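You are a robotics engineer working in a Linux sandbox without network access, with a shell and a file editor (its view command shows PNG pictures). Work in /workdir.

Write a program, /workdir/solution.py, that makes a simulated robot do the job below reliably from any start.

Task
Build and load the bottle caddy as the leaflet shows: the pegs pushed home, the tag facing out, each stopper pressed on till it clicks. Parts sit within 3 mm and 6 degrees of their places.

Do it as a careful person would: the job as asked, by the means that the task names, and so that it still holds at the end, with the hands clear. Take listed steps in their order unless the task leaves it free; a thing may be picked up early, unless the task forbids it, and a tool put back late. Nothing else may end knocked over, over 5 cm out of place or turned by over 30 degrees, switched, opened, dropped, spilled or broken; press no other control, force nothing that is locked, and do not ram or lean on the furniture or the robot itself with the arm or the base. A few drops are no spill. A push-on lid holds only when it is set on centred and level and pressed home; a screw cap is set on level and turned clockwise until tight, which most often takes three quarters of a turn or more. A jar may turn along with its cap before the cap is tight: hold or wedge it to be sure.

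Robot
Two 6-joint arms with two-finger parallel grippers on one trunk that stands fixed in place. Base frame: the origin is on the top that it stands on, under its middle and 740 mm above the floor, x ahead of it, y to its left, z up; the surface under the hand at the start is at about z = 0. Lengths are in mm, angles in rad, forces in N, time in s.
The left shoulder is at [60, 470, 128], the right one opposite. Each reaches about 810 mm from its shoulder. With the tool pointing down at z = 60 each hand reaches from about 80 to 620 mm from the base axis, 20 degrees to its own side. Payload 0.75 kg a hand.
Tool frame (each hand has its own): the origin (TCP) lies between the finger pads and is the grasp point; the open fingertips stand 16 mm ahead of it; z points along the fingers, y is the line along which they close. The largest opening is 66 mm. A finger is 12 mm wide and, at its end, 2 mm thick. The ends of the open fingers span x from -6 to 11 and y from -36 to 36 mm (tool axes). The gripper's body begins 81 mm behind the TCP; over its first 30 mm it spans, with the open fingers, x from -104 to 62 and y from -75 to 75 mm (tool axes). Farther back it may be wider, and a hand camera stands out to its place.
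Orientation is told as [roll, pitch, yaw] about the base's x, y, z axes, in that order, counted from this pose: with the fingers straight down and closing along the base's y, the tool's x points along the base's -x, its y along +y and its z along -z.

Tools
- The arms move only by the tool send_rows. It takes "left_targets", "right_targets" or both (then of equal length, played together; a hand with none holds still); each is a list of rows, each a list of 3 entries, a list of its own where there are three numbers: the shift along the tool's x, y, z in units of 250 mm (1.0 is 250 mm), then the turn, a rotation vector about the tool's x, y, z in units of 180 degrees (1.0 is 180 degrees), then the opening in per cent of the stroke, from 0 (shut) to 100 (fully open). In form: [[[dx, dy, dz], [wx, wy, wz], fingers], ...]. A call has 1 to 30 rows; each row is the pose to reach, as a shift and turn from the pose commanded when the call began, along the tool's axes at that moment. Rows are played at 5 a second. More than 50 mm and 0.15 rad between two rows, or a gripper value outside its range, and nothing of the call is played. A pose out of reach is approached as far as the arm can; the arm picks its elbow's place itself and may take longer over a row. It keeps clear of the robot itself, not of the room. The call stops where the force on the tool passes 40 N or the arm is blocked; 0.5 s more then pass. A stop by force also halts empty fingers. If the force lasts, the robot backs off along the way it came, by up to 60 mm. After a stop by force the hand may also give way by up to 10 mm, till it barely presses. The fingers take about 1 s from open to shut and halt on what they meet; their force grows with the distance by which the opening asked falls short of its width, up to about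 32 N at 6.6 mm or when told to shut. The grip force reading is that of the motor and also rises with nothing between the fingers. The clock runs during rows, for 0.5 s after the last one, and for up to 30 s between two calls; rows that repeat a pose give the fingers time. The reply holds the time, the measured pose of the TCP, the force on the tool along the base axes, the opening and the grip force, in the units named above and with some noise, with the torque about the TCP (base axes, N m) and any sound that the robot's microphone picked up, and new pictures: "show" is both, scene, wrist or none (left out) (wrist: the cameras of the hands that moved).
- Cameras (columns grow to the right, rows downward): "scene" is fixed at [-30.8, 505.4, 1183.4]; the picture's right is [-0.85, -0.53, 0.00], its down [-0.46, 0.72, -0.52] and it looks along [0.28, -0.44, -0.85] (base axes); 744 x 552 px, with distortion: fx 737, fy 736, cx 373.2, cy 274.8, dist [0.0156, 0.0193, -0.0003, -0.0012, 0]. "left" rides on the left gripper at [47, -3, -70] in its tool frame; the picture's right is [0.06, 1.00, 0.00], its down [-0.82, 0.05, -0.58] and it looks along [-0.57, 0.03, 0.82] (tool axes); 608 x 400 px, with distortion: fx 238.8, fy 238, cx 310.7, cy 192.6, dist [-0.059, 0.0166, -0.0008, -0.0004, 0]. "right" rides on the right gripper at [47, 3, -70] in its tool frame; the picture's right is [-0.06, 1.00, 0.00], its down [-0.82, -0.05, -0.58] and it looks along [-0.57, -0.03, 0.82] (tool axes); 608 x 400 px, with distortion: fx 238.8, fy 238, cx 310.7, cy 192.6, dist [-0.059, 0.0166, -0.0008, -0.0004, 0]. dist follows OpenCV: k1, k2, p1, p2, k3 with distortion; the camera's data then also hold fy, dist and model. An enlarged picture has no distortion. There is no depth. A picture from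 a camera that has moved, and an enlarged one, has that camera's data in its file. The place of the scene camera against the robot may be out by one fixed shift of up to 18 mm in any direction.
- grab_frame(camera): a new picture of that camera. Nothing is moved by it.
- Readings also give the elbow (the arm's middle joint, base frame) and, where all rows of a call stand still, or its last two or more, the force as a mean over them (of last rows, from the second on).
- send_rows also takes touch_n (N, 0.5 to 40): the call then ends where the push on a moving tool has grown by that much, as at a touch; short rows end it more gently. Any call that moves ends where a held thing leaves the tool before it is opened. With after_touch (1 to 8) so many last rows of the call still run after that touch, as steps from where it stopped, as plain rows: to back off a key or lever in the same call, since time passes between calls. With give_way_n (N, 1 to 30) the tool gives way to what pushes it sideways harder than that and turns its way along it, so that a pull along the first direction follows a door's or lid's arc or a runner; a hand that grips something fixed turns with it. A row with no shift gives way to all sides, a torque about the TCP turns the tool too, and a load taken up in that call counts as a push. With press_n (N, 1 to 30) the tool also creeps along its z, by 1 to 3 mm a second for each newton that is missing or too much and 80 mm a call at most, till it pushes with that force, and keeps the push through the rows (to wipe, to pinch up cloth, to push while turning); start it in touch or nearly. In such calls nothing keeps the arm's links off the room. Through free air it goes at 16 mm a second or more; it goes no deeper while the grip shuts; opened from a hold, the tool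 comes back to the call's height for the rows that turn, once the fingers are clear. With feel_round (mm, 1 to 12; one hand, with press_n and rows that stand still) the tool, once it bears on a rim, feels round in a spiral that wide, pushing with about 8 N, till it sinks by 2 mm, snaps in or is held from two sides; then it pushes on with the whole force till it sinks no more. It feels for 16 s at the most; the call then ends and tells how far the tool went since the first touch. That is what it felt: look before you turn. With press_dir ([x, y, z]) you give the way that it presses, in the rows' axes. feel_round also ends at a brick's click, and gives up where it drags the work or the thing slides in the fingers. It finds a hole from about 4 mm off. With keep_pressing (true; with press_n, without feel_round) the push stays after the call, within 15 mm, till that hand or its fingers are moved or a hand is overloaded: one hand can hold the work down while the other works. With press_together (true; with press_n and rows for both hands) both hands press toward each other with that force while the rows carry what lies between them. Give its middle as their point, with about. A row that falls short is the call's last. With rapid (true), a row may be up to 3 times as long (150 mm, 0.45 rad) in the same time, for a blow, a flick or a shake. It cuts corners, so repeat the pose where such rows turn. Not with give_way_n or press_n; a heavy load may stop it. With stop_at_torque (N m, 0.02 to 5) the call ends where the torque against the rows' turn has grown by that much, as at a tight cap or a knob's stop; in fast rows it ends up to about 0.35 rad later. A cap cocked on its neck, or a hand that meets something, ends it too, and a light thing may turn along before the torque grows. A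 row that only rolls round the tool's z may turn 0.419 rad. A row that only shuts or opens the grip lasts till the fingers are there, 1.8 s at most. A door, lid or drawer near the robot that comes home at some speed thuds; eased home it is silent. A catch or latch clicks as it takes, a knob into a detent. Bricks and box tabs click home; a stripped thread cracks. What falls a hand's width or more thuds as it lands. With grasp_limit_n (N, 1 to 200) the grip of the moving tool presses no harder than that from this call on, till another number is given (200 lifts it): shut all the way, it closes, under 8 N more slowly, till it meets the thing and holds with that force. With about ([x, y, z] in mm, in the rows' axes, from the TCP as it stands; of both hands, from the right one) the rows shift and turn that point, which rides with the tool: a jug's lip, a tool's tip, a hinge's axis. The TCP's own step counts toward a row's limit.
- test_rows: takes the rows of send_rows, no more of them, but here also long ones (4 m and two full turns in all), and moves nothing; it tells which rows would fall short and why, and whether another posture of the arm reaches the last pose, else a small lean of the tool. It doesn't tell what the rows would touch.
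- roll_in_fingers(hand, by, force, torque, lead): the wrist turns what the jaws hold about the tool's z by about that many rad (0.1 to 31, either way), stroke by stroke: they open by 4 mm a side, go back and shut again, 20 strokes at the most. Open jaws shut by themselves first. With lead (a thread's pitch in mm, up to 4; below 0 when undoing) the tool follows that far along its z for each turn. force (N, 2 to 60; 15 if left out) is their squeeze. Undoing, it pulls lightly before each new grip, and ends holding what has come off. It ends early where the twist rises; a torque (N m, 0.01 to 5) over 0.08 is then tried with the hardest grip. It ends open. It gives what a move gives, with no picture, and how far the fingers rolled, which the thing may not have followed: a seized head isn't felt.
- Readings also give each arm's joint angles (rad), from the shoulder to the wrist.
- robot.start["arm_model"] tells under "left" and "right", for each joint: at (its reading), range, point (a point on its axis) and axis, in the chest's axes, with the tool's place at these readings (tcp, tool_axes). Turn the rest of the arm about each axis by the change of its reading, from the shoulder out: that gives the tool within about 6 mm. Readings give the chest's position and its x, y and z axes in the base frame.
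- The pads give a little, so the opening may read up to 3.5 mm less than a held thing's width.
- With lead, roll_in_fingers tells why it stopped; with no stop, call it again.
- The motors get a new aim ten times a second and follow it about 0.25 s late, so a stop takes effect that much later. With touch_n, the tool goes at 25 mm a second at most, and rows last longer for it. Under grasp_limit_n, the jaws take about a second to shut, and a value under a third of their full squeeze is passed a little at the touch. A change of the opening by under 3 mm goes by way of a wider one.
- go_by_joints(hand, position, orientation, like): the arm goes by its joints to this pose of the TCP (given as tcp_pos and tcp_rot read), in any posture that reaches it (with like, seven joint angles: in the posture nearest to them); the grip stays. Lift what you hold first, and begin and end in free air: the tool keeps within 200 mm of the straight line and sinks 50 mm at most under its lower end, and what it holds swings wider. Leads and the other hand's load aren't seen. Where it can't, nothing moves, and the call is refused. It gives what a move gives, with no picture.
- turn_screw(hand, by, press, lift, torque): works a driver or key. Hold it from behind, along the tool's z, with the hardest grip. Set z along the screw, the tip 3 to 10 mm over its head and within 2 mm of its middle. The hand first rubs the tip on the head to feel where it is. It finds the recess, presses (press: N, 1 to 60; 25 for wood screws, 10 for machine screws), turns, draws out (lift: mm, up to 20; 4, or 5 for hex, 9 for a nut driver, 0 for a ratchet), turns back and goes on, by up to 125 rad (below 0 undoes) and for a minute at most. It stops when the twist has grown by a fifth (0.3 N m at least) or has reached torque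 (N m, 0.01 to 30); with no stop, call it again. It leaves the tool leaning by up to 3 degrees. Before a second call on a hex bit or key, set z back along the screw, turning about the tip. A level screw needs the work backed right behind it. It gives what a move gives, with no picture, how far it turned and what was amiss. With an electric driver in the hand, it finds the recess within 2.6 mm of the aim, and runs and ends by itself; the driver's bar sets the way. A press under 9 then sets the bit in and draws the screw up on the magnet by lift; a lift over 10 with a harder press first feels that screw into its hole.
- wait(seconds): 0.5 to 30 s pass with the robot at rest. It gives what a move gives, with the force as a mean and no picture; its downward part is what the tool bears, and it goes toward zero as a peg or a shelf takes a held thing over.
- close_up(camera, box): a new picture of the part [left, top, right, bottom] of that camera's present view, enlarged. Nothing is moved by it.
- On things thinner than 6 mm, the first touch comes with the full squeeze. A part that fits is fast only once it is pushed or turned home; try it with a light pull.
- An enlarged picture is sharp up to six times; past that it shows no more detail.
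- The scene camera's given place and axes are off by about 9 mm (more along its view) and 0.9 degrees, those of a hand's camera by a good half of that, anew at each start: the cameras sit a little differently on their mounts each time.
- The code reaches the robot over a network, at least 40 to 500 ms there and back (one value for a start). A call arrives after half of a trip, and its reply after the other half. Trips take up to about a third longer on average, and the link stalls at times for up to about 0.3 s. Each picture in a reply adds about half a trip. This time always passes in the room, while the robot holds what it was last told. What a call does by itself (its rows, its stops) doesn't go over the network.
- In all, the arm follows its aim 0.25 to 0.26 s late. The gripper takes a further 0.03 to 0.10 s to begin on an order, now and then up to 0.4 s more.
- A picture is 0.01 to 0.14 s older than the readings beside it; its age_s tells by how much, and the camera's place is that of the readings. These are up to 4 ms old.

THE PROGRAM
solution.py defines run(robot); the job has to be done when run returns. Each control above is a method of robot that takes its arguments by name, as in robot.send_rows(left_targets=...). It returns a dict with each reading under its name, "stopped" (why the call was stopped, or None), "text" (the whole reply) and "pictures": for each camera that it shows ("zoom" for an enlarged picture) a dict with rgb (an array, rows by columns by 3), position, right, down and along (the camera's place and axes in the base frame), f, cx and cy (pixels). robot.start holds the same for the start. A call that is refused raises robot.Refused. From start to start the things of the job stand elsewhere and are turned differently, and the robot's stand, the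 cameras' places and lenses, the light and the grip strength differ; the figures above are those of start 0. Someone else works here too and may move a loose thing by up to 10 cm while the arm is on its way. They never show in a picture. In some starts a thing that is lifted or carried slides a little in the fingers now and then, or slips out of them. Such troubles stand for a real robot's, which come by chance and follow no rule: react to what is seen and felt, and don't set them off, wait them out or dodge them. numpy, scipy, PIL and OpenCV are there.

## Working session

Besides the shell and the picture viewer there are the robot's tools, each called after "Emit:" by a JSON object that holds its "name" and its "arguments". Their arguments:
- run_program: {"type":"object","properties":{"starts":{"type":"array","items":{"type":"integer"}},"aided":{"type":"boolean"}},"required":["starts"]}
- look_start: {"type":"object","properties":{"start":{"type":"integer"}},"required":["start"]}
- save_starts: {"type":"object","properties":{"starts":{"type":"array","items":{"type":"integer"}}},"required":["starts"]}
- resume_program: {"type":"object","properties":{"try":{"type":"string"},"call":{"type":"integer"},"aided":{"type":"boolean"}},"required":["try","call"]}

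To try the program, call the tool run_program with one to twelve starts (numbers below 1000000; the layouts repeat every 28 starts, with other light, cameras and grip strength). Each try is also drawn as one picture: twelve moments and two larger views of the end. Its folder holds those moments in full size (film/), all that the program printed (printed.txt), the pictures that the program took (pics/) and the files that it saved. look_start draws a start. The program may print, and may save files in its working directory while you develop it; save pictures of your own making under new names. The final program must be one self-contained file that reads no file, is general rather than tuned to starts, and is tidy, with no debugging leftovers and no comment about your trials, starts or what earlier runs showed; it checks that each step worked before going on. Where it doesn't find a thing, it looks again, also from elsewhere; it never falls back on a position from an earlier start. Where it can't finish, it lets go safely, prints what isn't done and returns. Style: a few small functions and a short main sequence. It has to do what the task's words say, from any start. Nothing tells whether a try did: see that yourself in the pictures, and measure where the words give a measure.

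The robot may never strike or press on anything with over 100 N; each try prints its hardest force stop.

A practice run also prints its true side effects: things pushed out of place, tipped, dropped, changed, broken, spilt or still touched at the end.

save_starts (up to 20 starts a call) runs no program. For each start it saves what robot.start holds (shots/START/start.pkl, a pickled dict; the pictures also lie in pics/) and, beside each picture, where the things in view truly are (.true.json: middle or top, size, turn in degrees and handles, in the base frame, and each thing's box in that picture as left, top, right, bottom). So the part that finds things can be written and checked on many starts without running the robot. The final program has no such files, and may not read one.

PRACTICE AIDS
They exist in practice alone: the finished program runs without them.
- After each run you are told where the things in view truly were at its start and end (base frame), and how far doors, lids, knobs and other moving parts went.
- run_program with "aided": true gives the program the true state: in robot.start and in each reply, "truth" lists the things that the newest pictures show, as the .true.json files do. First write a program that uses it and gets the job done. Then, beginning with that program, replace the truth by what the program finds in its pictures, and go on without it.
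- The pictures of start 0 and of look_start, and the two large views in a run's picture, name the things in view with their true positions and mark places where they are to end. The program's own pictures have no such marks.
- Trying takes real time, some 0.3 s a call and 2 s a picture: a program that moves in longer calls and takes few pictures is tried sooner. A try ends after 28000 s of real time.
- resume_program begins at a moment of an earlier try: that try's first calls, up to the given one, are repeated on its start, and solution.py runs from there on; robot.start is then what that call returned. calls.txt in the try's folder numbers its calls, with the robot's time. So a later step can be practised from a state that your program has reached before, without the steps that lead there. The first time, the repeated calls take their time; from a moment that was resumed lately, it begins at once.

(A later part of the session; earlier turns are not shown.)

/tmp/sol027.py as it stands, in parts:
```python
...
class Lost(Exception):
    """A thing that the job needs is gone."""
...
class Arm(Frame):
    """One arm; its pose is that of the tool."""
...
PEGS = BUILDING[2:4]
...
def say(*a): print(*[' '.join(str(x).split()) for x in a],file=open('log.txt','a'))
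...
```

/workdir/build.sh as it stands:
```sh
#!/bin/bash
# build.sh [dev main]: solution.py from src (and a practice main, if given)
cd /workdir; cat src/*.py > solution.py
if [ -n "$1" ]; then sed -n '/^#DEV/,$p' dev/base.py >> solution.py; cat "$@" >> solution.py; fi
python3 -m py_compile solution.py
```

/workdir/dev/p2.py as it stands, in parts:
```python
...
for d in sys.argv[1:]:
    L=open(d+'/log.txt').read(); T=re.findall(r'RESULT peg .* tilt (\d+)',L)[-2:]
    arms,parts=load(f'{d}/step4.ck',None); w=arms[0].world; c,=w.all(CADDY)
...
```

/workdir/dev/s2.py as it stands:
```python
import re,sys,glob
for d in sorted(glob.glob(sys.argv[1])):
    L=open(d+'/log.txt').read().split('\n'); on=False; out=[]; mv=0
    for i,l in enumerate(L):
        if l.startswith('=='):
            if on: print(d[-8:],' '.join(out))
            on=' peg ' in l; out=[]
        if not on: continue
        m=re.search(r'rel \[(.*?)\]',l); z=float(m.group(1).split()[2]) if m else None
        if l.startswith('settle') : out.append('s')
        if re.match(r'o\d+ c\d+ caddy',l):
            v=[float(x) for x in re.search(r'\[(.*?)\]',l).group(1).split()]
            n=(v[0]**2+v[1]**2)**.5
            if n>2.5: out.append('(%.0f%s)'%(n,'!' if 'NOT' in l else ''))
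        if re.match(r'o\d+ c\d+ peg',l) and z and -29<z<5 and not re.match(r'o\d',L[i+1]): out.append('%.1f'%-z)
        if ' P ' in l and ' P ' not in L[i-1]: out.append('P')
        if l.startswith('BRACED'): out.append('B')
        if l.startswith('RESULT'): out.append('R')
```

Emit:
{"name": "run_program", "arguments": {"starts": [225,228,229,230,232,233,235,236,238,239,240,241], "aided": true}}

```text
start 225: the program ran to its end; ended at 1206 s after 724 calls; force stops 0; side effects: none; picture: runs/027_start225/film.png
truly, at the start (base frame, mm): bottle caddy middle [229.0, 10.0, 43.0], turned 178.0 degrees; cross divider middle [233.0, 312.0, 41.0], turned -8.0 degrees; handle board middle [287.0, 304.0, 92.0], turned -98.0 degrees; chalk tag middle [184.0, 319.0, 39.0], turned -98.0 degrees; locking peg middle [144.0, 169.0, 9.0], turned 143.0 degrees; locking peg middle [274.0, 150.0, 9.0], turned 19.0 degrees; small brown bottle middle [441.0, -197.0, 89.0], turned 155.0 degrees; small brown bottle middle [114.0, -124.0, 89.0], turned 14.0 degrees; small green bottle middle [400.0, -448.0, 89.0], turned -62.0 degrees; small green bottle middle [344.0, -204.0, 89.0], turned 49.0 degrees; yellow stopper middle [300.0, -118.0, 14.0], turned 89.0 degrees; yellow stopper middle [165.0, -283.0, 14.0], turned -119.0 degrees; white stopper middle [218.0, -167.0, 14.0], turned 13.0 degrees; white stopper middle [79.0, -352.0, 14.0], turned 66.0 degrees; leaflet middle [474.0, 151.0, 133.0], turned -80.0 degrees; stopper block middle [238.0, -365.0, 8.0], turned -90.0 degrees
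truly, at the end (base frame, mm): bottle caddy middle [230.0, -5.0, 43.0], turned 160.0 degrees; cross divider middle [228.0, -9.0, 41.0], turned 160.0 degrees; handle board middle [229.0, -9.0, 92.0], turned -20.0 degrees; chalk tag middle [256.0, 67.0, 53.0], turned 160.0 degrees; locking peg middle [158.0, 17.0, 68.0], turned -16.0 degrees; locking peg middle [299.0, -35.0, 68.0], turned 161.0 degrees; small brown bottle middle [184.0, -30.0, 97.0], turned -176.0 degrees; small brown bottle middle [276.0, 14.0, 97.0], turned 0.0 degrees; small green bottle middle [248.0, -55.0, 97.0], turned -14.0 degrees; small green bottle middle [210.0, 38.0, 97.0], turned 107.0 degrees; yellow stopper middle [276.0, 14.0, 191.0], turned 35.0 degrees; yellow stopper middle [184.0, -31.0, 191.0], turned -31.0 degrees; white stopper middle [210.0, 38.0, 191.0], turned 79.0 degrees; white stopper middle [248.0, -55.0, 191.0], turned 20.0 degrees; stopper block middle [238.0, -365.0, 8.0], turned -90.0 degrees; slotted board stand middle [237.0, 311.0, 15.0], turned -99.0 degrees
peg: the peg doesn't sit right
peg: the robot refused a move: row 1 steps farther than a row can; nothing moved
peg: the peg doesn't sit right
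stopper: the white stopper was not where it had been

start 228: the program ran to its end; ended at 1324 s after 817 calls; force stops 0; side effects: none; picture: runs/027_start228/film.png
truly, at the start (base frame, mm): bottle caddy middle [274.0, 64.0, 43.0], turned 121.0 degrees; cross divider middle [312.0, 261.0, 41.0], turned 1.0 degrees; handle board middle [367.0, 263.0, 92.0], turned -89.0 degrees; chalk tag middle [262.0, 260.0, 39.0], turned -89.0 degrees; locking peg middle [441.0, 237.0, 9.0], turned 0.0 degrees; locking peg middle [456.0, 70.0, 9.0], turned 149.0 degrees; small brown bottle middle [486.0, -149.0, 89.0], turned 11.0 degrees; small brown bottle middle [385.0, -132.0, 89.0], turned 149.0 degrees; small green bottle middle [252.0, -163.0, 89.0], turned 163.0 degrees; small green bottle middle [146.0, -274.0, 89.0], turned -152.0 degrees; yellow stopper middle [331.0, -277.0, 14.0], turned -107.0 degrees; yellow stopper middle [249.0, -293.0, 14.0], turned -168.0 degrees; white stopper middle [481.0, -390.0, 14.0], turned -121.0 degrees; white stopper middle [393.0, -276.0, 14.0], turned 125.0 degrees; stopper block middle [338.0, -365.0, 8.0], turned -90.0 degrees; slotted board stand middle [317.0, 262.0, 15.0], turned -89.0 degrees
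truly, at the end (base frame, mm): bottle caddy middle [287.0, 59.0, 43.0], turned 103.0 degrees; cross divider middle [283.0, 58.0, 41.0], turned 103.0 degrees; handle board middle [283.0, 58.0, 92.0], turned -77.0 degrees; chalk tag middle [360.0, 76.0, 53.0], turned 103.0 degrees; locking peg middle [265.0, 130.0, 68.0], turned -76.0 degrees; locking peg middle [300.0, -15.0, 68.0], turned 104.0 degrees; small brown bottle middle [326.0, 34.0, 97.0], turned 46.0 degrees; small brown bottle middle [239.0, 83.0, 97.0], turned -174.0 degrees; small green bottle middle [310.0, 98.0, 97.0], turned 147.0 degrees; small green bottle middle [255.0, 19.0, 97.0], turned -137.0 degrees; yellow stopper middle [326.0, 34.0, 191.0], turned 174.0 degrees; yellow stopper middle [239.0, 83.0, 191.0], turned 126.0 degrees; white stopper middle [255.0, 19.0, 191.0], turned -139.0 degrees; white stopper middle [310.0, 98.0, 191.0], turned 55.0 degrees; stopper block middle [338.0, -365.0, 8.0], turned -90.0 degrees; slotted board stand middle [313.0, 262.0, 15.0], turned -88.0 degrees
peg: the peg was not where it had been
peg: the peg was not where it had been
peg: the peg doesn't sit right
peg: the peg doesn't sit right
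peg: the peg doesn't sit right
peg: the peg doesn't sit right

start 229: the program ran to its end; ended at 1139 s after 748 calls; force stops 0; side effects: none; picture: runs/027_start229/film.png
truly, at the start (base frame, mm): bottle caddy middle [202.0, 15.0, 43.0], turned -97.0 degrees; cross divider middle [250.0, 333.0, 41.0], turned -2.0 degrees; handle board middle [305.0, 332.0, 92.0], turned -92.0 degrees; chalk tag middle [201.0, 335.0, 39.0], turned -92.0 degrees; locking peg middle [282.0, 184.0, 9.0], turned -47.0 degrees; locking peg middle [369.0, 178.0, 9.0], turned 75.0 degrees; small brown bottle middle [210.0, -197.0, 89.0], turned -36.0 degrees; small brown bottle middle [437.0, -84.0, 89.0], turned 133.0 degrees; small green bottle middle [340.0, -127.0, 89.0], turned 118.0 degrees; small green bottle middle [501.0, -199.0, 89.0], turned 177.0 degrees; yellow stopper middle [300.0, -251.0, 14.0], turned -39.0 degrees; yellow stopper middle [72.0, -282.0, 14.0], turned 103.0 degrees; white stopper middle [306.0, -433.0, 14.0], turned -116.0 degrees; white stopper middle [405.0, -403.0, 14.0], turned 23.0 degrees; stopper block middle [288.0, -315.0, 8.0], turned -90.0 degrees; leaflet middle [592.0, 90.0, 133.0], turned -90.0 degrees
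truly, at the end (base frame, mm): bottle caddy middle [206.0, 24.0, 43.0], turned -123.0 degrees; cross divider middle [209.0, 22.0, 41.0], turned 57.0 degrees; handle board middle [209.0, 21.0, 92.0], turned -123.0 degrees; chalk tag middle [142.0, 65.0, 53.0], turned -123.0 degrees; locking peg middle [169.0, -41.0, 68.0], turned 56.0 degrees; locking peg middle [250.0, 84.0, 68.0], turned -121.0 degrees; small brown bottle middle [222.0, -27.0, 97.0], turned -25.0 degrees; small brown bottle middle [197.0, 71.0, 97.0], turned 164.0 degrees; small green bottle middle [259.0, 30.0, 97.0], turned 140.0 degrees; small green bottle middle [160.0, 14.0, 97.0], turned -100.0 degrees; yellow stopper middle [197.0, 71.0, 191.0], turned -80.0 degrees; yellow stopper middle [222.0, -27.0, 191.0], turned -81.0 degrees; white stopper middle [160.0, 14.0, 191.0], turned 174.0 degrees; white stopper middle [259.0, 30.0, 191.0], turned 173.0 degrees; slotted board stand middle [251.0, 333.0, 15.0], turned -92.0 degrees; stopper block middle [288.0, -315.0, 8.0], turned -90.0 degrees
peg: the peg doesn't sit right
peg: the peg doesn't sit right
stopper: the yellow stopper was not where it had been

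start 230: the program ran to its end; ended at 1140 s after 686 calls; force stops 0; side effects: none; picture: runs/027_start230/film.png
truly, at the start (base frame, mm): bottle caddy middle [384.0, 54.0, 43.0], turned 81.0 degrees; cross divider middle [333.0, 267.0, 41.0], turned 3.0 degrees; handle board middle [388.0, 270.0, 92.0], turned -87.0 degrees; chalk tag middle [284.0, 264.0, 39.0], turned -87.0 degrees; locking peg middle [311.0, 461.0, 9.0], turned -170.0 degrees; locking peg middle [498.0, 242.0, 9.0], turned 175.0 degrees; small brown bottle middle [151.0, -56.0, 89.0], turned -10.0 degrees; small brown bottle middle [317.0, -258.0, 89.0], turned 48.0 degrees; small green bottle middle [381.0, -129.0, 89.0], turned -95.0 degrees; small green bottle middle [476.0, -118.0, 89.0], turned -89.0 degrees; yellow stopper middle [158.0, -226.0, 14.0], turned -5.0 degrees; yellow stopper middle [402.0, -199.0, 14.0], turned 179.0 degrees; white stopper middle [146.0, -343.0, 14.0], turned 148.0 degrees; white stopper middle [307.0, -171.0, 14.0], turned 46.0 degrees; slotted board stand middle [338.0, 267.0, 15.0], turned -87.0 degrees; stopper block middle [338.0, -365.0, 8.0], turned -90.0 degrees
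truly, at the end (base frame, mm): bottle caddy middle [380.0, 74.0, 43.0], turned 70.0 degrees; cross divider middle [376.0, 75.0, 41.0], turned -110.0 degrees; handle board middle [377.0, 74.0, 92.0], turned -110.0 degrees; chalk tag middle [452.0, 47.0, 53.0], turned 70.0 degrees; locking peg middle [351.0, 4.0, 67.0], turned 65.0 degrees; locking peg middle [403.0, 146.0, 68.0], turned -112.0 degrees; small brown bottle middle [353.0, 116.0, 97.0], turned 33.0 degrees; small brown bottle middle [400.0, 31.0, 97.0], turned 57.0 degrees; small green bottle middle [422.0, 95.0, 97.0], turned -60.0 degrees; small green bottle middle [330.0, 57.0, 97.0], turned -69.0 degrees; yellow stopper middle [400.0, 31.0, 191.0], turned -101.0 degrees; yellow stopper middle [353.0, 116.0, 191.0], turned -81.0 degrees; white stopper middle [330.0, 57.0, 191.0], turned 18.0 degrees; white stopper middle [422.0, 95.0, 191.0], turned 34.0 degrees; stopper block middle [338.0, -365.0, 8.0], turned -90.0 degrees; slotted board stand middle [335.0, 268.0, 15.0], turned -87.0 degrees
peg: the peg doesn't sit right

start 232: the program ran to its end; ended at 415 s after 237 calls; force stops 0; side effects: none; picture: runs/027_start232/film.png
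truly, at the start (base frame, mm): bottle caddy middle [367.0, 66.0, 43.0], turned -129.0 degrees; cross divider middle [368.0, 305.0, 41.0], turned -20.0 degrees; handle board middle [419.0, 286.0, 92.0], turned -110.0 degrees; chalk tag middle [321.0, 322.0, 39.0], turned -110.0 degrees; locking peg middle [168.0, 209.0, 9.0], turned 93.0 degrees; locking peg middle [537.0, 286.0, 9.0], turned 44.0 degrees; small brown bottle middle [276.0, -178.0, 89.0], turned 100.0 degrees; small brown bottle middle [221.0, -287.0, 89.0], turned -58.0 degrees; small green bottle middle [122.0, 68.0, 89.0], turned -129.0 degrees; small green bottle middle [425.0, -144.0, 89.0], turned -87.0 degrees; yellow stopper middle [534.0, -311.0, 14.0], turned -52.0 degrees; yellow stopper middle [434.0, -240.0, 14.0], turned 9.0 degrees; white stopper middle [383.0, -290.0, 14.0], turned 68.0 degrees; white stopper middle [77.0, -170.0, 14.0], turned 83.0 degrees; stopper block middle [363.0, -363.0, 8.0], turned -88.0 degrees; slotted board stand middle [372.0, 304.0, 15.0], turned -110.0 degrees
truly, at the end (base frame, mm): bottle caddy middle [376.0, 57.0, 43.0], turned -133.0 degrees; cross divider middle [379.0, 54.0, 41.0], turned 47.0 degrees; handle board middle [380.0, 54.0, 92.0], turned -133.0 degrees; chalk tag middle [319.0, 323.0, 39.0], turned -111.0 degrees; locking peg middle [168.0, 209.0, 9.0], turned 93.0 degrees; locking peg middle [430.0, 109.0, 68.0], turned -132.0 degrees; small brown bottle middle [276.0, -178.0, 89.0], turned 100.0 degrees; small brown bottle middle [221.0, -287.0, 89.0], turned -58.0 degrees; small green bottle middle [122.0, 68.0, 89.0], turned -129.0 degrees; small green bottle middle [425.0, -144.0, 89.0], turned -87.0 degrees; yellow stopper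 middle [534.0, -311.0, 14.0], turned -52.0 degrees; yellow stopper middle [434.0, -240.0, 14.0], turned 9.0 degrees; white stopper middle [383.0, -290.0, 14.0], turned 68.0 degrees; white stopper middle [77.0, -170.0, 14.0], turned 83.0 degrees; stopper block middle [363.0, -363.0, 8.0], turned -88.0 degrees; slotted board stand middle [371.0, 304.0, 15.0], turned -111.0 degrees
peg: the peg doesn't sit right
peg: no hand can grip the peg to set it right
peg: the peg doesn't sit right
peg: no hand can grip the peg to set it right
peg: the peg doesn't sit right
peg: no hand can grip the peg to set it right
peg: the peg doesn't sit right
peg: no hand can grip the peg to set it right
Stopped, as too many attempts went wrong. Not done: peg, peg, tag, bottle, bottle, bottle, bottle, stopper, stopper, stopper, stopper.

start 233: the program ran to its end; ended at 1080 s after 719 calls; force stops 0; side effects: none; picture: runs/027_start233/film.png
truly, at the start (base frame, mm): bottle caddy middle [379.0, 48.0, 43.0], turned 93.0 degrees; cross divider middle [292.0, 260.0, 41.0], turned 29.0 degrees; handle board middle [340.0, 287.0, 92.0], turned -61.0 degrees; chalk tag middle [249.0, 236.0, 39.0], turned -61.0 degrees; locking peg middle [297.0, 399.0, 9.0], turned 118.0 degrees; small brown bottle middle [455.0, -136.0, 89.0], turned -86.0 degrees; small brown bottle middle [313.0, -484.0, 89.0], turned -96.0 degrees; small green bottle middle [158.0, -353.0, 89.0], turned 95.0 degrees; small green bottle middle [426.0, -263.0, 89.0], turned -175.0 degrees; yellow stopper middle [235.0, -164.0, 14.0], turned -106.0 degrees; yellow stopper middle [306.0, -207.0, 14.0], turned -70.0 degrees; white stopper middle [245.0, -26.0, 14.0], turned -125.0 degrees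; white stopper middle [334.0, -82.0, 14.0], turned -140.0 degrees; slotted board stand middle [297.0, 262.0, 15.0], turned -61.0 degrees; leaflet middle [628.0, 64.0, 133.0], turned -87.0 degrees; stopper block middle [338.0, -365.0, 8.0], turned -90.0 degrees
truly, at the end (base frame, mm): bottle caddy middle [390.0, 64.0, 43.0], turned 78.0 degrees; cross divider middle [386.0, 65.0, 41.0], turned -102.0 degrees; handle board middle [386.0, 64.0, 92.0], turned -102.0 degrees; chalk tag middle [465.0, 48.0, 53.0], turned 78.0 degrees; locking peg middle [371.0, -9.0, 68.0], turned 77.0 degrees; locking peg middle [401.0, 138.0, 68.0], turned -100.0 degrees; small brown bottle middle [356.0, 107.0, 97.0], turned -43.0 degrees; small brown bottle middle [416.0, 21.0, 97.0], turned 38.0 degrees; small green bottle middle [343.0, 40.0, 97.0], turned 153.0 degrees; small green bottle middle [428.0, 89.0, 97.0], turned -86.0 degrees; yellow stopper middle [356.0, 107.0, 191.0], turned -116.0 degrees; yellow stopper middle [416.0, 21.0, 191.0], turned -141.0 degrees; white stopper middle [428.0, 89.0, 191.0], turned -146.0 degrees; white stopper middle [343.0, 40.0, 191.0], turned 160.0 degrees; stopper block middle [338.0, -365.0, 8.0], turned -90.0 degrees; slotted board stand middle [297.0, 263.0, 15.0], turned -61.0 degrees
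peg: the peg was not where it had been

start 235: the program ran to its end; ended at 1073 s after 643 calls; force stops 0; side effects: none; picture: runs/027_start235/film.png
truly, at the start (base frame, mm): bottle caddy middle [255.0, 97.0, 43.0], turned -93.0 degrees; cross divider middle [284.0, 283.0, 41.0], turned 20.0 degrees; handle board middle [336.0, 302.0, 92.0], turned -70.0 degrees; chalk tag middle [238.0, 266.0, 39.0], turned -70.0 degrees; locking peg middle [451.0, 212.0, 9.0], turned -130.0 degrees; locking peg middle [236.0, 536.0, 9.0], turned -99.0 degrees; small brown bottle middle [530.0, -282.0, 89.0], turned -146.0 degrees; small brown bottle middle [66.0, -72.0, 89.0], turned 90.0 degrees; small green bottle middle [231.0, -135.0, 89.0], turned 110.0 degrees; small green bottle middle [417.0, 103.0, 89.0], turned -20.0 degrees; yellow stopper middle [190.0, -228.0, 14.0], turned 33.0 degrees; yellow stopper middle [173.0, -54.0, 14.0], turned 40.0 degrees; white stopper middle [545.0, -145.0, 14.0], turned -93.0 degrees; slotted board stand middle [289.0, 285.0, 15.0], turned -70.0 degrees; leaflet middle [597.0, 160.0, 133.0], turned -89.0 degrees; stopper block middle [288.0, -315.0, 8.0], turned -90.0 degrees
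truly, at the end (base frame, mm): bottle caddy middle [283.0, 93.0, 43.0], turned -96.0 degrees; cross divider middle [286.0, 93.0, 41.0], turned -96.0 degrees; handle board middle [287.0, 93.0, 92.0], turned -97.0 degrees; chalk tag middle [208.0, 102.0, 53.0], turned -96.0 degrees; locking peg middle [295.0, 166.0, 68.0], turned -95.0 degrees; locking peg middle [278.0, 18.0, 68.0], turned 84.0 degrees; small brown bottle middle [319.0, 57.0, 97.0], turned -81.0 degrees; small brown bottle middle [254.0, 129.0, 97.0], turned 139.0 degrees; small green bottle middle [247.0, 63.0, 97.0], turned 146.0 degrees; small green bottle middle [327.0, 120.0, 97.0], turned -16.0 degrees; yellow stopper middle [319.0, 57.0, 191.0], turned -65.0 degrees; yellow stopper middle [254.0, 129.0, 191.0], turned 67.0 degrees; white stopper middle [327.0, 120.0, 191.0], turned -131.0 degrees; white stopper middle [247.0, 63.0, 191.0], turned 30.0 degrees; stopper block middle [288.0, -315.0, 8.0], turned -90.0 degrees; slotted board stand middle [288.0, 285.0, 15.0], turned -70.0 degrees
handle: the handle was not where it had been

start 236: the program ran to its end; ended at 994 s after 661 calls; force stops 0; side effects: none; picture: runs/027_start236/film.png
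truly, at the start (base frame, mm): bottle caddy middle [247.0, -33.0, 43.0], turned -118.0 degrees; cross divider middle [363.0, 263.0, 41.0], turned -2.0 degrees; handle board middle [418.0, 260.0, 92.0], turned -92.0 degrees; chalk tag middle [314.0, 265.0, 39.0], turned -92.0 degrees; locking peg middle [190.0, 268.0, 9.0], turned 69.0 degrees; locking peg middle [343.0, 131.0, 9.0], turned 102.0 degrees; small brown bottle middle [232.0, -265.0, 89.0], turned -127.0 degrees; small brown bottle middle [69.0, -278.0, 89.0], turned 53.0 degrees; small green bottle middle [318.0, -200.0, 89.0], turned 95.0 degrees; small green bottle middle [371.0, -290.0, 89.0], turned -179.0 degrees; yellow stopper middle [484.0, -321.0, 14.0], turned -60.0 degrees; yellow stopper middle [362.0, -426.0, 14.0], turned 69.0 degrees; white stopper middle [260.0, -445.0, 14.0], turned 20.0 degrees; white stopper middle [416.0, -74.0, 14.0], turned 176.0 degrees; stopper block middle [288.0, -365.0, 8.0], turned -90.0 degrees; slotted board stand middle [368.0, 262.0, 15.0], turned -92.0 degrees
truly, at the end (base frame, mm): bottle caddy middle [250.0, -40.0, 43.0], turned -126.0 degrees; cross divider middle [253.0, -42.0, 41.0], turned 54.0 degrees; handle board middle [253.0, -43.0, 92.0], turned -126.0 degrees; chalk tag middle [189.0, 5.0, 53.0], turned -126.0 degrees; locking peg middle [297.0, 18.0, 68.0], turned -124.0 degrees; locking peg middle [209.0, -102.0, 68.0], turned 54.0 degrees; small brown bottle middle [244.0, 6.0, 97.0], turned -129.0 degrees; small brown bottle middle [263.0, -89.0, 97.0], turned 24.0 degrees; small green bottle middle [302.0, -37.0, 97.0], turned 103.0 degrees; small green bottle middle [204.0, -47.0, 97.0], turned -109.0 degrees; yellow stopper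 middle [263.0, -89.0, 191.0], turned -57.0 degrees; yellow stopper middle [244.0, 6.0, 191.0], turned 39.0 degrees; white stopper middle [204.0, -47.0, 191.0], turned -159.0 degrees; white stopper middle [302.0, -37.0, 191.0], turned 150.0 degrees; stopper block middle [288.0, -365.0, 8.0], turned -90.0 degrees; slotted board stand middle [366.0, 263.0, 15.0], turned -92.0 degrees
peg: the peg doesn't sit right

start 238: the program ran to its end; ended at 1128 s after 733 calls; force stops 0; side effects: none; picture: runs/027_start238/film.png
truly, at the start (base frame, mm): bottle caddy middle [410.0, -51.0, 43.0], turned 145.0 degrees; cross divider middle [249.0, 175.0, 41.0], turned 36.0 degrees; handle board middle [294.0, 207.0, 92.0], turned -54.0 degrees; chalk tag middle [209.0, 146.0, 39.0], turned -54.0 degrees; locking peg middle [239.0, 334.0, 9.0], turned 160.0 degrees; locking peg middle [408.0, 307.0, 9.0], turned -126.0 degrees; small brown bottle middle [353.0, -217.0, 89.0], turned -61.0 degrees; small brown bottle middle [173.0, -244.0, 89.0], turned 98.0 degrees; small green bottle middle [342.0, -521.0, 89.0], turned 171.0 degrees; small green bottle middle [510.0, -327.0, 89.0], turned 45.0 degrees; yellow stopper middle [273.0, -481.0, 14.0], turned 28.0 degrees; yellow stopper middle [97.0, -288.0, 14.0], turned 36.0 degrees; white stopper middle [293.0, -293.0, 14.0], turned 88.0 degrees; white stopper middle [137.0, -58.0, 14.0], turned -112.0 degrees; slotted board stand middle [253.0, 178.0, 15.0], turned -54.0 degrees; stopper block middle [338.0, -415.0, 8.0], turned -90.0 degrees
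truly, at the end (base frame, mm): bottle caddy middle [390.0, -72.0, 43.0], turned 155.0 degrees; cross divider middle [389.0, -76.0, 41.0], turned -25.0 degrees; handle board middle [388.0, -75.0, 92.0], turned -25.0 degrees; chalk tag middle [422.0, -4.0, 53.0], turned 155.0 degrees; locking peg middle [321.0, -44.0, 68.0], turned -25.0 degrees; locking peg middle [456.0, -108.0, 68.0], turned 152.0 degrees; small brown bottle middle [433.0, -57.0, 97.0], turned -80.0 degrees; small brown bottle middle [342.0, -93.0, 97.0], turned 100.0 degrees; small green bottle middle [403.0, -122.0, 97.0], turned -144.0 degrees; small green bottle middle [372.0, -27.0, 97.0], turned 42.0 degrees; yellow stopper middle [433.0, -57.0, 191.0], turned -37.0 degrees; yellow stopper middle [342.0, -93.0, 191.0], turned 154.0 degrees; white stopper middle [403.0, -122.0, 191.0], turned -24.0 degrees; white stopper middle [372.0, -27.0, 191.0], turned 153.0 degrees; stopper block middle [338.0, -415.0, 8.0], turned -90.0 degrees; dial thermometer middle [338.0, 725.0, 43.0], turned -90.0 degrees
handle: the handle has slipped out
bottle: the brown bottle doesn't sit right

start 239: the program ran to its end; ended at 1010 s after 657 calls; force stops 0; side effects: none; picture: runs/027_start239/film.png
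truly, at the start (base frame, mm): bottle caddy middle [310.0, 30.0, 43.0], turned -165.0 degrees; cross divider middle [425.0, 252.0, 41.0], turned -14.0 degrees; handle board middle [478.0, 239.0, 92.0], turned -104.0 degrees; chalk tag middle [377.0, 263.0, 39.0], turned -104.0 degrees; locking peg middle [570.0, 330.0, 9.0], turned -23.0 degrees; locking peg middle [207.0, 467.0, 9.0], turned -59.0 degrees; small brown bottle middle [461.0, -234.0, 89.0], turned -65.0 degrees; small brown bottle middle [159.0, -186.0, 89.0], turned 15.0 degrees; small green bottle middle [484.0, -77.0, 89.0], turned -10.0 degrees; small green bottle middle [598.0, -298.0, 89.0], turned -122.0 degrees; yellow stopper middle [301.0, -146.0, 14.0], turned 53.0 degrees; white stopper middle [273.0, -490.0, 14.0], turned -48.0 degrees; white stopper middle [511.0, -462.0, 14.0], turned 117.0 degrees; stopper block middle [338.0, -365.0, 8.0], turned -90.0 degrees; slotted board stand middle [429.0, 250.0, 15.0], turned -104.0 degrees; leaflet middle [638.0, 30.0, 133.0], turned -88.0 degrees
truly, at the end (base frame, mm): bottle caddy middle [313.0, 28.0, 43.0], turned -152.0 degrees; cross divider middle [315.0, 25.0, 41.0], turned 28.0 degrees; handle board middle [314.0, 24.0, 92.0], turned 28.0 degrees; chalk tag middle [276.0, 95.0, 53.0], turned -152.0 degrees; locking peg middle [380.0, 60.0, 68.0], turned -151.0 degrees; locking peg middle [249.0, -11.0, 68.0], turned 29.0 degrees; small brown bottle middle [301.0, -23.0, 97.0], turned -13.0 degrees; small brown bottle middle [327.0, 70.0, 97.0], turned 12.0 degrees; small green bottle middle [362.0, 9.0, 97.0], turned 33.0 degrees; small green bottle middle [268.0, 42.0, 97.0], turned -85.0 degrees; yellow stopper middle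 [301.0, -23.0, 191.0], turned 169.0 degrees; yellow stopper middle [327.0, 70.0, 191.0], turned -15.0 degrees; white stopper middle [362.0, 9.0, 191.0], turned -116.0 degrees; white stopper middle [268.0, 42.0, 191.0], turned -122.0 degrees; stopper block middle [338.0, -365.0, 8.0], turned -90.0 degrees; dial thermometer middle [338.0, 775.0, 43.0], turned -90.0 degrees

start 240: the program ran to its end; ended at 1136 s after 703 calls; force stops 0; side effects: none; picture: runs/027_start240/film.png
truly, at the start (base frame, mm): bottle caddy middle [292.0, 87.0, 43.0], turned -100.0 degrees; cross divider middle [317.0, 308.0, 41.0], turned -10.0 degrees; handle board middle [371.0, 298.0, 92.0], turned -100.0 degrees; chalk tag middle [268.0, 317.0, 39.0], turned -100.0 degrees; locking peg middle [362.0, 469.0, 9.0], turned -96.0 degrees; locking peg middle [127.0, 305.0, 9.0], turned 96.0 degrees; small brown bottle middle [242.0, -135.0, 89.0], turned 101.0 degrees; small brown bottle middle [332.0, -138.0, 89.0], turned 14.0 degrees; small green bottle middle [266.0, -468.0, 89.0], turned 19.0 degrees; small green bottle middle [10.0, -338.0, 89.0], turned -128.0 degrees; yellow stopper middle [483.0, -217.0, 14.0], turned 5.0 degrees; white stopper middle [124.0, -231.0, 14.0], turned 67.0 degrees; white stopper middle [215.0, -277.0, 14.0], turned -132.0 degrees; leaflet middle [569.0, 83.0, 133.0], turned -86.0 degrees; stopper block middle [288.0, -365.0, 8.0], turned -90.0 degrees; slotted board stand middle [322.0, 307.0, 15.0], turned -100.0 degrees
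truly, at the end (base frame, mm): bottle caddy middle [284.0, 119.0, 43.0], turned -120.0 degrees; cross divider middle [287.0, 117.0, 41.0], turned 61.0 degrees; handle board middle [287.0, 117.0, 92.0], turned -120.0 degrees; chalk tag middle [217.0, 156.0, 53.0], turned -119.0 degrees; locking peg middle [324.0, 181.0, 68.0], turned -120.0 degrees; locking peg middle [251.0, 52.0, 68.0], turned 63.0 degrees; small brown bottle middle [273.0, 165.0, 97.0], turned 138.0 degrees; small brown bottle middle [303.0, 71.0, 97.0], turned 60.0 degrees; small green bottle middle [335.0, 128.0, 97.0], turned 147.0 degrees; small green bottle middle [239.0, 103.0, 97.0], turned -157.0 degrees; yellow stopper middle [303.0, 71.0, 191.0], turned -20.0 degrees; yellow stopper middle [273.0, 165.0, 191.0], turned 139.0 degrees; white stopper middle [239.0, 103.0, 191.0], turned -3.0 degrees; white stopper middle [335.0, 128.0, 191.0], turned 154.0 degrees; stopper block middle [288.0, -365.0, 8.0], turned -90.0 degrees; slotted board stand middle [317.0, 308.0, 15.0], turned -100.0 degrees
peg: the peg doesn't sit right
peg: the peg doesn't sit right
stopper: the white stopper was not where it had been

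start 241: the program ran to its end; ended at 1006 s after 663 calls; force stops 0; side effects: none; picture: runs/027_start241/film.png
truly, at the start (base frame, mm): bottle caddy middle [158.0, -20.0, 43.0], turned 77.0 degrees; cross divider middle [295.0, 221.0, 41.0], turned 16.0 degrees; handle board middle [348.0, 236.0, 92.0], turned -74.0 degrees; chalk tag middle [248.0, 208.0, 39.0], turned -74.0 degrees; locking peg middle [172.0, 290.0, 9.0], turned 100.0 degrees; locking peg middle [268.0, 356.0, 9.0], turned 88.0 degrees; small brown bottle middle [292.0, -233.0, 89.0], turned -80.0 degrees; small brown bottle middle [260.0, -504.0, 89.0], turned -84.0 degrees; small green bottle middle [321.0, 76.0, 89.0], turned -166.0 degrees; small green bottle middle [424.0, -490.0, 89.0], turned 170.0 degrees; yellow stopper middle [331.0, -132.0, 14.0], turned -111.0 degrees; yellow stopper middle [44.0, -330.0, 14.0], turned 159.0 degrees; white stopper middle [435.0, -332.0, 14.0], turned 157.0 degrees; white stopper middle [397.0, -224.0, 14.0], turned -144.0 degrees; stopper block middle [288.0, -415.0, 8.0], turned -90.0 degrees; dial thermometer middle [288.0, 725.0, 43.0], turned -90.0 degrees
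truly, at the end (base frame, mm): bottle caddy middle [162.0, 0.0, 43.0], turned 64.0 degrees; cross divider middle [158.0, 2.0, 41.0], turned 64.0 degrees; handle board middle [158.0, 3.0, 92.0], turned -116.0 degrees; chalk tag middle [229.0, -33.0, 53.0], turned 64.0 degrees; locking peg middle [126.0, -65.0, 68.0], turned 64.0 degrees; small brown bottle middle [140.0, 49.0, 97.0], turned -58.0 degrees; small brown bottle middle [178.0, -42.0, 97.0], turned -1.0 degrees; small green bottle middle [207.0, 16.0, 97.0], turned -152.0 degrees; small green bottle middle [111.0, -11.0, 97.0], turned -91.0 degrees; yellow stopper middle [140.0, 49.0, 191.0], turned 14.0 degrees; yellow stopper middle [178.0, -42.0, 191.0], turned -91.0 degrees; white stopper middle [207.0, 16.0, 191.0], turned 138.0 degrees; white stopper middle [111.0, -11.0, 191.0], turned -174.0 degrees; stopper block middle [288.0, -415.0, 8.0], turned -90.0 degrees; dial thermometer middle [288.0, 725.0, 43.0], turned -90.0 degrees; thermometer block middle [288.0, 725.0, 33.0], turned -90.0 degrees
stopper: the white stopper was not where it had been
```

```bash
cd /workdir && for d in runs/027*; do echo "## $d"; grep -E "^(RESULT (peg|locking)|FINAL)" $d/log.txt | sed 's/RESULT peg//; s/\[\] TRUE ng peg//; s/ [a-z]*:0\b//g' | cut -c1-110; done; python3 dev/s2.py 'runs/027*'
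```

```text
## runs/027_start225
 [ 1.2 -0.3 -0.7 -0.4 -3.5 -15.6]  tilt 16 yaw 174.0 z [55.0, 80.0]
 [ 1.2 -0.3 -0.5 -0.3 -3.5 -14.8]  tilt 16 yaw 173.0 z [55.0, 80.0]
 [ 1.2 -1.1 -0.7 -1.9 -3.6 -2.6]  tilt 4 yaw 169.0 z [57.0, 78.0]
 [ 1.2 -0.7 -0.7 -2.4 -3.4 0.9]  tilt 4 yaw -17.0 z [57.0, 78.0]
FINAL peg:15 peg:15 tag:2
## runs/027_start228
 [ 1.2 -0.2 -0.6 -0.4 -3.8 0. ]  tilt 4 yaw 107.0 z [57.0, 78.0]
 [ 1.2 -0.1 -0.6 1.2 -3.5 -16.7]  tilt 15 yaw -76.0 z [55.0, 80.0]
 [ 1.3 0.1 -0.8 1. -3.4 -16.4]  tilt 15 yaw -82.0 z [55.0, 80.0]
 [ 1.2 -0.5 -0.3 1.1 -3.6 -5.5]  tilt 5 yaw -81.0 z [57.0, 78.0]
 [ 1.2 -0.3 -0.4 -1. -3.5 9.9]  tilt 9 yaw -77.0 z [56.0, 79.0]
 [ 1.2 -0.6 -0.2 -0.2 -3.6 2.2]  tilt 4 yaw -77.0 z [57.0, 78.0]
FINAL peg:15 peg:15
## runs/027_start229
 [ 1.2 -0.6 -0.5 -2.2 -3.8 4.8]  tilt 7 yaw -104.0 z [56.0, 79.0]
 [ 1.2 -0.6 -0.5 0.2 -3.5 2.5]  tilt 4 yaw -107.0 z [57.0, 78.0]
 [ 1.2 -0.9 -0.2 -0.9 -3.7 4.3]  tilt 5 yaw 58.0 z [57.0, 78.0]
 [ 1.2 -0.6 -0.2 -0. -3.5 0.9]  tilt 3 yaw 56.0 z [57.0, 78.0]
FINAL tag:3 peg:15 peg:15
## runs/027_start230
 [ 1.2 -0.7 -0.9 -0.6 -3.5 10.2]  tilt 10 yaw 65.0 z [56.0, 79.0]
 [ 1.2 0.3 -0.3 -0.4 -3.9 -0.2]  tilt 4 yaw 65.0 z [57.0, 78.0]
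 [ 1.3 0.7 -0.9 0.8 -3.5 -3.1]  tilt 6 yaw -111.0 z [57.0, 79.0]
FINAL tag:2 peg:16 peg:15
## runs/027_start232
 [ 1.3 -0.1 -0.7 0.6 -3.4 -14.7]  tilt 15 yaw -132.0 z [55.0, 80.0]
 [ 1.2 -0.2 -0.8 0.6 -3.5 -14.4]  tilt 15 yaw -132.0 z [55.0, 80.0]
 [ 1.2 0.1 -0.8 0.4 -3.4 -14.8]  tilt 15 yaw -132.0 z [55.0, 80.0]
 [ 1.2 -0. -0.8 0.5 -3.4 -14.7]  tilt 15 yaw -132.0 z [55.0, 80.0]
FINAL tag:1 peg:15
## runs/027_start233
 [ 1.2 -0.6 -0.2 -1. -3.5 0.9]  tilt 3 yaw 80.0 z [57.0, 78.0]
 [ 1.2 -0.5 -0.5 -0.3 -4. 1.1]  tilt 4 yaw -102.0 z [57.0, 78.0]
FINAL tag:3 peg:15 peg:15
## runs/027_start235
 [ 1.2 0.3 -0.2 0.3 -3.6 0.4]  tilt 4 yaw -94.0 z [57.0, 78.0]
 [ 1.2 -0.5 -0.2 -0.6 -3.5 0.3]  tilt 3 yaw 84.0 z [57.0, 78.0]
FINAL peg:15 peg:15
## runs/027_start236
 [ 1.3 -0.4 -1. -0.6 -3.5 5.8]  tilt 7 yaw -124.0 z [56.0, 79.0]
 [ 1.2 -0.4 -0.4 -1.3 -3.4 2.3]  tilt 5 yaw -127.0 z [57.0, 79.0]
 [ 1.2 0.2 -0.3 0.6 -3.6 1.7]  tilt 3 yaw 53.0 z [57.0, 78.0]
FINAL peg:15 peg:15
## runs/027_start238
 [ 1.3 0.8 -0.8 1.3 -3.5 -2.5]  tilt 5 yaw 140.0 z [57.0, 78.0]
 [ 1.2 -0.5 -0.7 -0.9 -4.3 0.5]  tilt 4 yaw -41.0 z [57.0, 78.0]
FINAL peg:15 peg:15
## runs/027_start239
 [ 1.2 0.5 0.1 0.1 -3.4 0.4]  tilt 3 yaw -152.0 z [57.0, 78.0]
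 [ 1.2 0.5 -0.3 -0.1 -3.6 0.3]  tilt 3 yaw 28.0 z [57.0, 78.0]
FINAL peg:15 peg:15
## runs/027_start240
 [ 1.2 -0.6 -0.5 -1.8 -3.5 10.1]  tilt 10 yaw -99.0 z [56.0, 79.0]
 [ 1.2 0.3 -0.6 1.2 -4. -15.9]  tilt 15 yaw -103.0 z [55.0, 80.0]
 [ 1.2 -0.5 -0.4 -0.6 -3.5 -0.2]  tilt 4 yaw -105.0 z [57.0, 78.0]
 [ 1.2 -0.6 -0.4 -0.4 -3.9 1. ]  tilt 4 yaw 61.0 z [57.0, 78.0]
FINAL tag:2 peg:15 peg:15
## runs/027_start241
 [ 1.2 -0.5 -0.2 -0.2 -3.9 0.1]  tilt 4 yaw 67.0 z [57.0, 78.0]
 [ 1.2 -0.4 -0.5 0.5 -3.4 0.5]  tilt 4 yaw -116.0 z [57.0, 78.0]
FINAL peg:15
start225 s s s 23.6 s 18.2 P 5.6 B s P (4) R s 0.1 B s R s 0.1 B s P (5) R
start225 s s 19.2 P 4.6 B s P (6) R
start228 s s s 11.9 s s 18.4 P 3.1 B s P (5) R
start228 s s s (4) 20.9 P 7.3 B s P R s 0.2 B s P (7) R s 0.8 B s P (3) R s -0.1 B s P (6) R s 0.6 B s P R
start229 s s (3) 22.4 P (10) 15.1 B s P (9!) (10) -1.4 B s P (4) R s 0.1 B s P (4) R
start229 s s s s 17.9 P 4.3 B s P R s 0.2 B s P R
start230 s s s s (6) 25.6 s 20.4 P 3.8 B s P (3) R s B s P (8) R
start230 s s s 17.5 P 0.2 B s P (6) R
start232 s s 27.2 s 27.2 s 23.2 s 21.6 P 2.9 B s P (5) R R R R
start233 s s s s 18.1 P 5.9 B s P (3) R
start233 s s 20.6 P 6.7 B s P (6) R
start235 s s (5) 25.7 s (5) 25.4 s 19.5 P (4) 9.4 B s P (4) R
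start235 s s s s 18.2 P 5.1 B s P R
start236 s s (4) 25.0 s 23.9 s (4) 25.4 s 18.6 P 6.1 B s P (5) R s 0.8 B s P (3) R
start236 s s s 18.1 P 6.2 B s P R
start238 s s s s 24.8 s 16.9 P 5.9 B s P (3) R
start238 s s 20.1 P 5.3 B s P (10) R
start239 s s s 16.0 P 5.1 B s P (3) R
start239 s 24.9 s s 17.5 P 4.8 B s P (3) R
start240 s s 18.7 P 5.8 B s P (5) R s -0.4 B s P (7) R s B s P R
start240 s s s s 19.1 P 3.9 B s P (3) R
start241 s s s 19.0 P 5.5 B s P R
start241 s s 16.6 P 5.6 B s P (3) R
```

```bash
cd /workdir
cat > dev/m_peg.py <<'E'
_do0,_push0,_call0=_do,push,Arm.call
def _heard(a,c,**k):
    r=_call0(a,c,**k)
    for l in r['text'].split('\n'):
        if 'heard' in l: say('HEARD',l[:150])
    return r
Arm.call=_heard
HARD=[0]
def push(p,most,beyond=7): return _push0(p,most+(15 if HARD[0] and len(p)>1 else 0),beyond+(15 if HARD[0] and len(p)>1 else 0))
def is_askew(*a): return False
def _do(arms,st,c):
    HARD[0]=st is PEGS[1]
    _do0(arms,st,c); r=arms[0].robot
    if st in PEGS:
        for k in range(9):
            T={}
            for cam in ('left','right'): x=r.grab_frame(camera=cam); T.update({(t['name'],*t['centre']):t for t in x['truth']})
            say('WAIT %.0f'%r.wait(seconds=4+2*k)['time_s'],*['%s %s/%s'%(t['name'][-5:],t['tilt'],t['yaw']) for t in T.values() if t['name'][-3:] in('peg','ddy') and t['centre'][2]>30])
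    if st is PEGS[1]: raise Lost('enough')
E
./build.sh dev/m_common.py dev/m_all.py dev/m_peg.py
```

```text
(no output)
```

Emit:
{"name": "run_program", "arguments": {"starts": [239,241,199], "aided": true}}

```text
start 239: the program ran to its end; ended at 716 s after 316 calls; force stops 0; side effects: none; picture: runs/028_start239/film.png
truly, at the start (base frame, mm): bottle caddy middle [310.0, 30.0, 43.0], turned -165.0 degrees; cross divider middle [425.0, 252.0, 41.0], turned -14.0 degrees; handle board middle [478.0, 239.0, 92.0], turned -104.0 degrees; chalk tag middle [377.0, 263.0, 39.0], turned -104.0 degrees; locking peg middle [570.0, 330.0, 9.0], turned -23.0 degrees; locking peg middle [207.0, 467.0, 9.0], turned -59.0 degrees; small brown bottle middle [461.0, -234.0, 89.0], turned -65.0 degrees; small brown bottle middle [159.0, -186.0, 89.0], turned 15.0 degrees; small green bottle middle [484.0, -77.0, 89.0], turned -10.0 degrees; small green bottle middle [598.0, -298.0, 89.0], turned -122.0 degrees; yellow stopper middle [301.0, -146.0, 14.0], turned 53.0 degrees; white stopper middle [273.0, -490.0, 14.0], turned -48.0 degrees; white stopper middle [511.0, -462.0, 14.0], turned 117.0 degrees; stopper block middle [338.0, -365.0, 8.0], turned -90.0 degrees; slotted board stand middle [429.0, 250.0, 15.0], turned -104.0 degrees; leaflet middle [638.0, 30.0, 133.0], turned -88.0 degrees
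truly, at the end (base frame, mm): bottle caddy middle [292.0, 48.0, 43.0], turned -155.0 degrees; cross divider middle [294.0, 44.0, 41.0], turned 25.0 degrees; handle board middle [293.0, 44.0, 92.0], turned 25.0 degrees; chalk tag middle [371.0, 265.0, 39.0], turned -104.0 degrees; locking peg middle [361.0, 75.0, 68.0], turned -155.0 degrees; locking peg middle [226.0, 13.0, 68.0], turned 25.0 degrees; small brown bottle middle [461.0, -234.0, 89.0], turned -65.0 degrees; small brown bottle middle [159.0, -186.0, 89.0], turned 15.0 degrees; small green bottle middle [484.0, -77.0, 89.0], turned -10.0 degrees; small green bottle middle [598.0, -298.0, 89.0], turned -122.0 degrees; yellow stopper middle [428.0, -143.0, 14.0], turned -169.0 degrees; yellow stopper middle [301.0, -146.0, 14.0], turned 53.0 degrees; white stopper middle [273.0, -490.0, 14.0], turned -48.0 degrees; white stopper middle [511.0, -462.0, 14.0], turned 117.0 degrees; stopper block middle [338.0, -365.0, 8.0], turned -90.0 degrees; slotted board stand middle [426.0, 251.0, 15.0], turned -104.0 degrees
Stopped, as enough. Not done: peg, tag, bottle, bottle, bottle, bottle, stopper, stopper, stopper, stopper.

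start 241: the program ran to its end; ended at 761 s after 339 calls; force stops 0; side effects: none; picture: runs/028_start241/film.png
truly, at the start (base frame, mm): bottle caddy middle [158.0, -20.0, 43.0], turned 77.0 degrees; cross divider middle [295.0, 221.0, 41.0], turned 16.0 degrees; handle board middle [348.0, 236.0, 92.0], turned -74.0 degrees; chalk tag middle [248.0, 208.0, 39.0], turned -74.0 degrees; locking peg middle [172.0, 290.0, 9.0], turned 100.0 degrees; locking peg middle [268.0, 356.0, 9.0], turned 88.0 degrees; small brown bottle middle [292.0, -233.0, 89.0], turned -80.0 degrees; small brown bottle middle [260.0, -504.0, 89.0], turned -84.0 degrees; small green bottle middle [321.0, 76.0, 89.0], turned -166.0 degrees; small green bottle middle [424.0, -490.0, 89.0], turned 170.0 degrees; yellow stopper middle [331.0, -132.0, 14.0], turned -111.0 degrees; yellow stopper middle [44.0, -330.0, 14.0], turned 159.0 degrees; white stopper middle [435.0, -332.0, 14.0], turned 157.0 degrees; white stopper middle [397.0, -224.0, 14.0], turned -144.0 degrees; stopper block middle [288.0, -415.0, 8.0], turned -90.0 degrees; dial thermometer middle [288.0, 725.0, 43.0], turned -90.0 degrees
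truly, at the end (base frame, mm): bottle caddy middle [149.0, -4.0, 43.0], turned 67.0 degrees; cross divider middle [145.0, -2.0, 41.0], turned 67.0 degrees; handle board middle [145.0, -3.0, 92.0], turned -113.0 degrees; chalk tag middle [245.0, 207.0, 39.0], turned -74.0 degrees; locking peg middle [174.0, 66.0, 68.0], turned -113.0 degrees; locking peg middle [115.0, -70.0, 68.0], turned 66.0 degrees; small brown bottle middle [292.0, -233.0, 89.0], turned -80.0 degrees; small brown bottle middle [260.0, -504.0, 89.0], turned -84.0 degrees; small green bottle middle [321.0, 76.0, 89.0], turned -166.0 degrees; small green bottle middle [424.0, -490.0, 89.0], turned 170.0 degrees; yellow stopper middle [331.0, -132.0, 14.0], turned -111.0 degrees; yellow stopper middle [44.0, -330.0, 14.0], turned 159.0 degrees; white stopper middle [435.0, -332.0, 14.0], turned 157.0 degrees; white stopper middle [397.0, -224.0, 14.0], turned -144.0 degrees; stopper block middle [288.0, -415.0, 8.0], turned -90.0 degrees; dial thermometer middle [288.0, 725.0, 43.0], turned -90.0 degrees
Stopped, as enough. Not done: peg, tag, bottle, bottle, bottle, bottle, stopper, stopper, stopper, stopper.

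start 199: the program ran to its end; ended at 679 s after 314 calls; force stops 1, the hardest at 40 N; side effects: none; picture: runs/028_start199/film.png
truly, at the start (base frame, mm): bottle caddy middle [233.0, 11.0, 43.0], turned -108.0 degrees; cross divider middle [404.0, 231.0, 41.0], turned 6.0 degrees; handle board middle [459.0, 237.0, 92.0], turned -84.0 degrees; chalk tag middle [355.0, 226.0, 39.0], turned -84.0 degrees; locking peg middle [438.0, 457.0, 9.0], turned 172.0 degrees; locking peg middle [254.0, 338.0, 9.0], turned -176.0 degrees; small brown bottle middle [74.0, -91.0, 89.0], turned -29.0 degrees; small brown bottle middle [220.0, -470.0, 89.0], turned 108.0 degrees; small green bottle middle [569.0, -347.0, 89.0], turned 46.0 degrees; small green bottle middle [417.0, -42.0, 89.0], turned 101.0 degrees; yellow stopper middle [370.0, -121.0, 14.0], turned 96.0 degrees; white stopper middle [384.0, -461.0, 14.0], turned -62.0 degrees; white stopper middle [226.0, -172.0, 14.0], turned -57.0 degrees; slotted board stand middle [409.0, 232.0, 15.0], turned -84.0 degrees; leaflet middle [620.0, 74.0, 133.0], turned -88.0 degrees; stopper block middle [338.0, -365.0, 8.0], turned -90.0 degrees
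truly, at the end (base frame, mm): bottle caddy middle [242.0, 6.0, 43.0], turned -107.0 degrees; cross divider middle [245.0, 5.0, 41.0], turned 73.0 degrees; handle board middle [246.0, 6.0, 92.0], turned -107.0 degrees; chalk tag middle [353.0, 226.0, 39.0], turned -84.0 degrees; locking peg middle [224.0, -66.0, 68.0], turned 74.0 degrees; locking peg middle [268.0, 77.0, 68.0], turned -105.0 degrees; small brown bottle middle [74.0, -91.0, 89.0], turned -29.0 degrees; small brown bottle middle [220.0, -470.0, 89.0], turned 108.0 degrees; small green bottle middle [569.0, -347.0, 89.0], turned 46.0 degrees; small green bottle middle [417.0, -42.0, 89.0], turned 101.0 degrees; yellow stopper middle [370.0, -121.0, 14.0], turned 96.0 degrees; white stopper middle [384.0, -461.0, 14.0], turned -62.0 degrees; white stopper middle [226.0, -172.0, 14.0], turned -57.0 degrees; stopper block middle [338.0, -365.0, 8.0], turned -90.0 degrees; dial thermometer middle [338.0, 775.0, 43.0], turned -90.0 degrees; slotted board stand middle [408.0, 232.0, 15.0], turned -84.0 degrees
Stopped, as enough. Not done: peg, tag, bottle, bottle, bottle, bottle, stopper, stopper, stopper, stopper.
```

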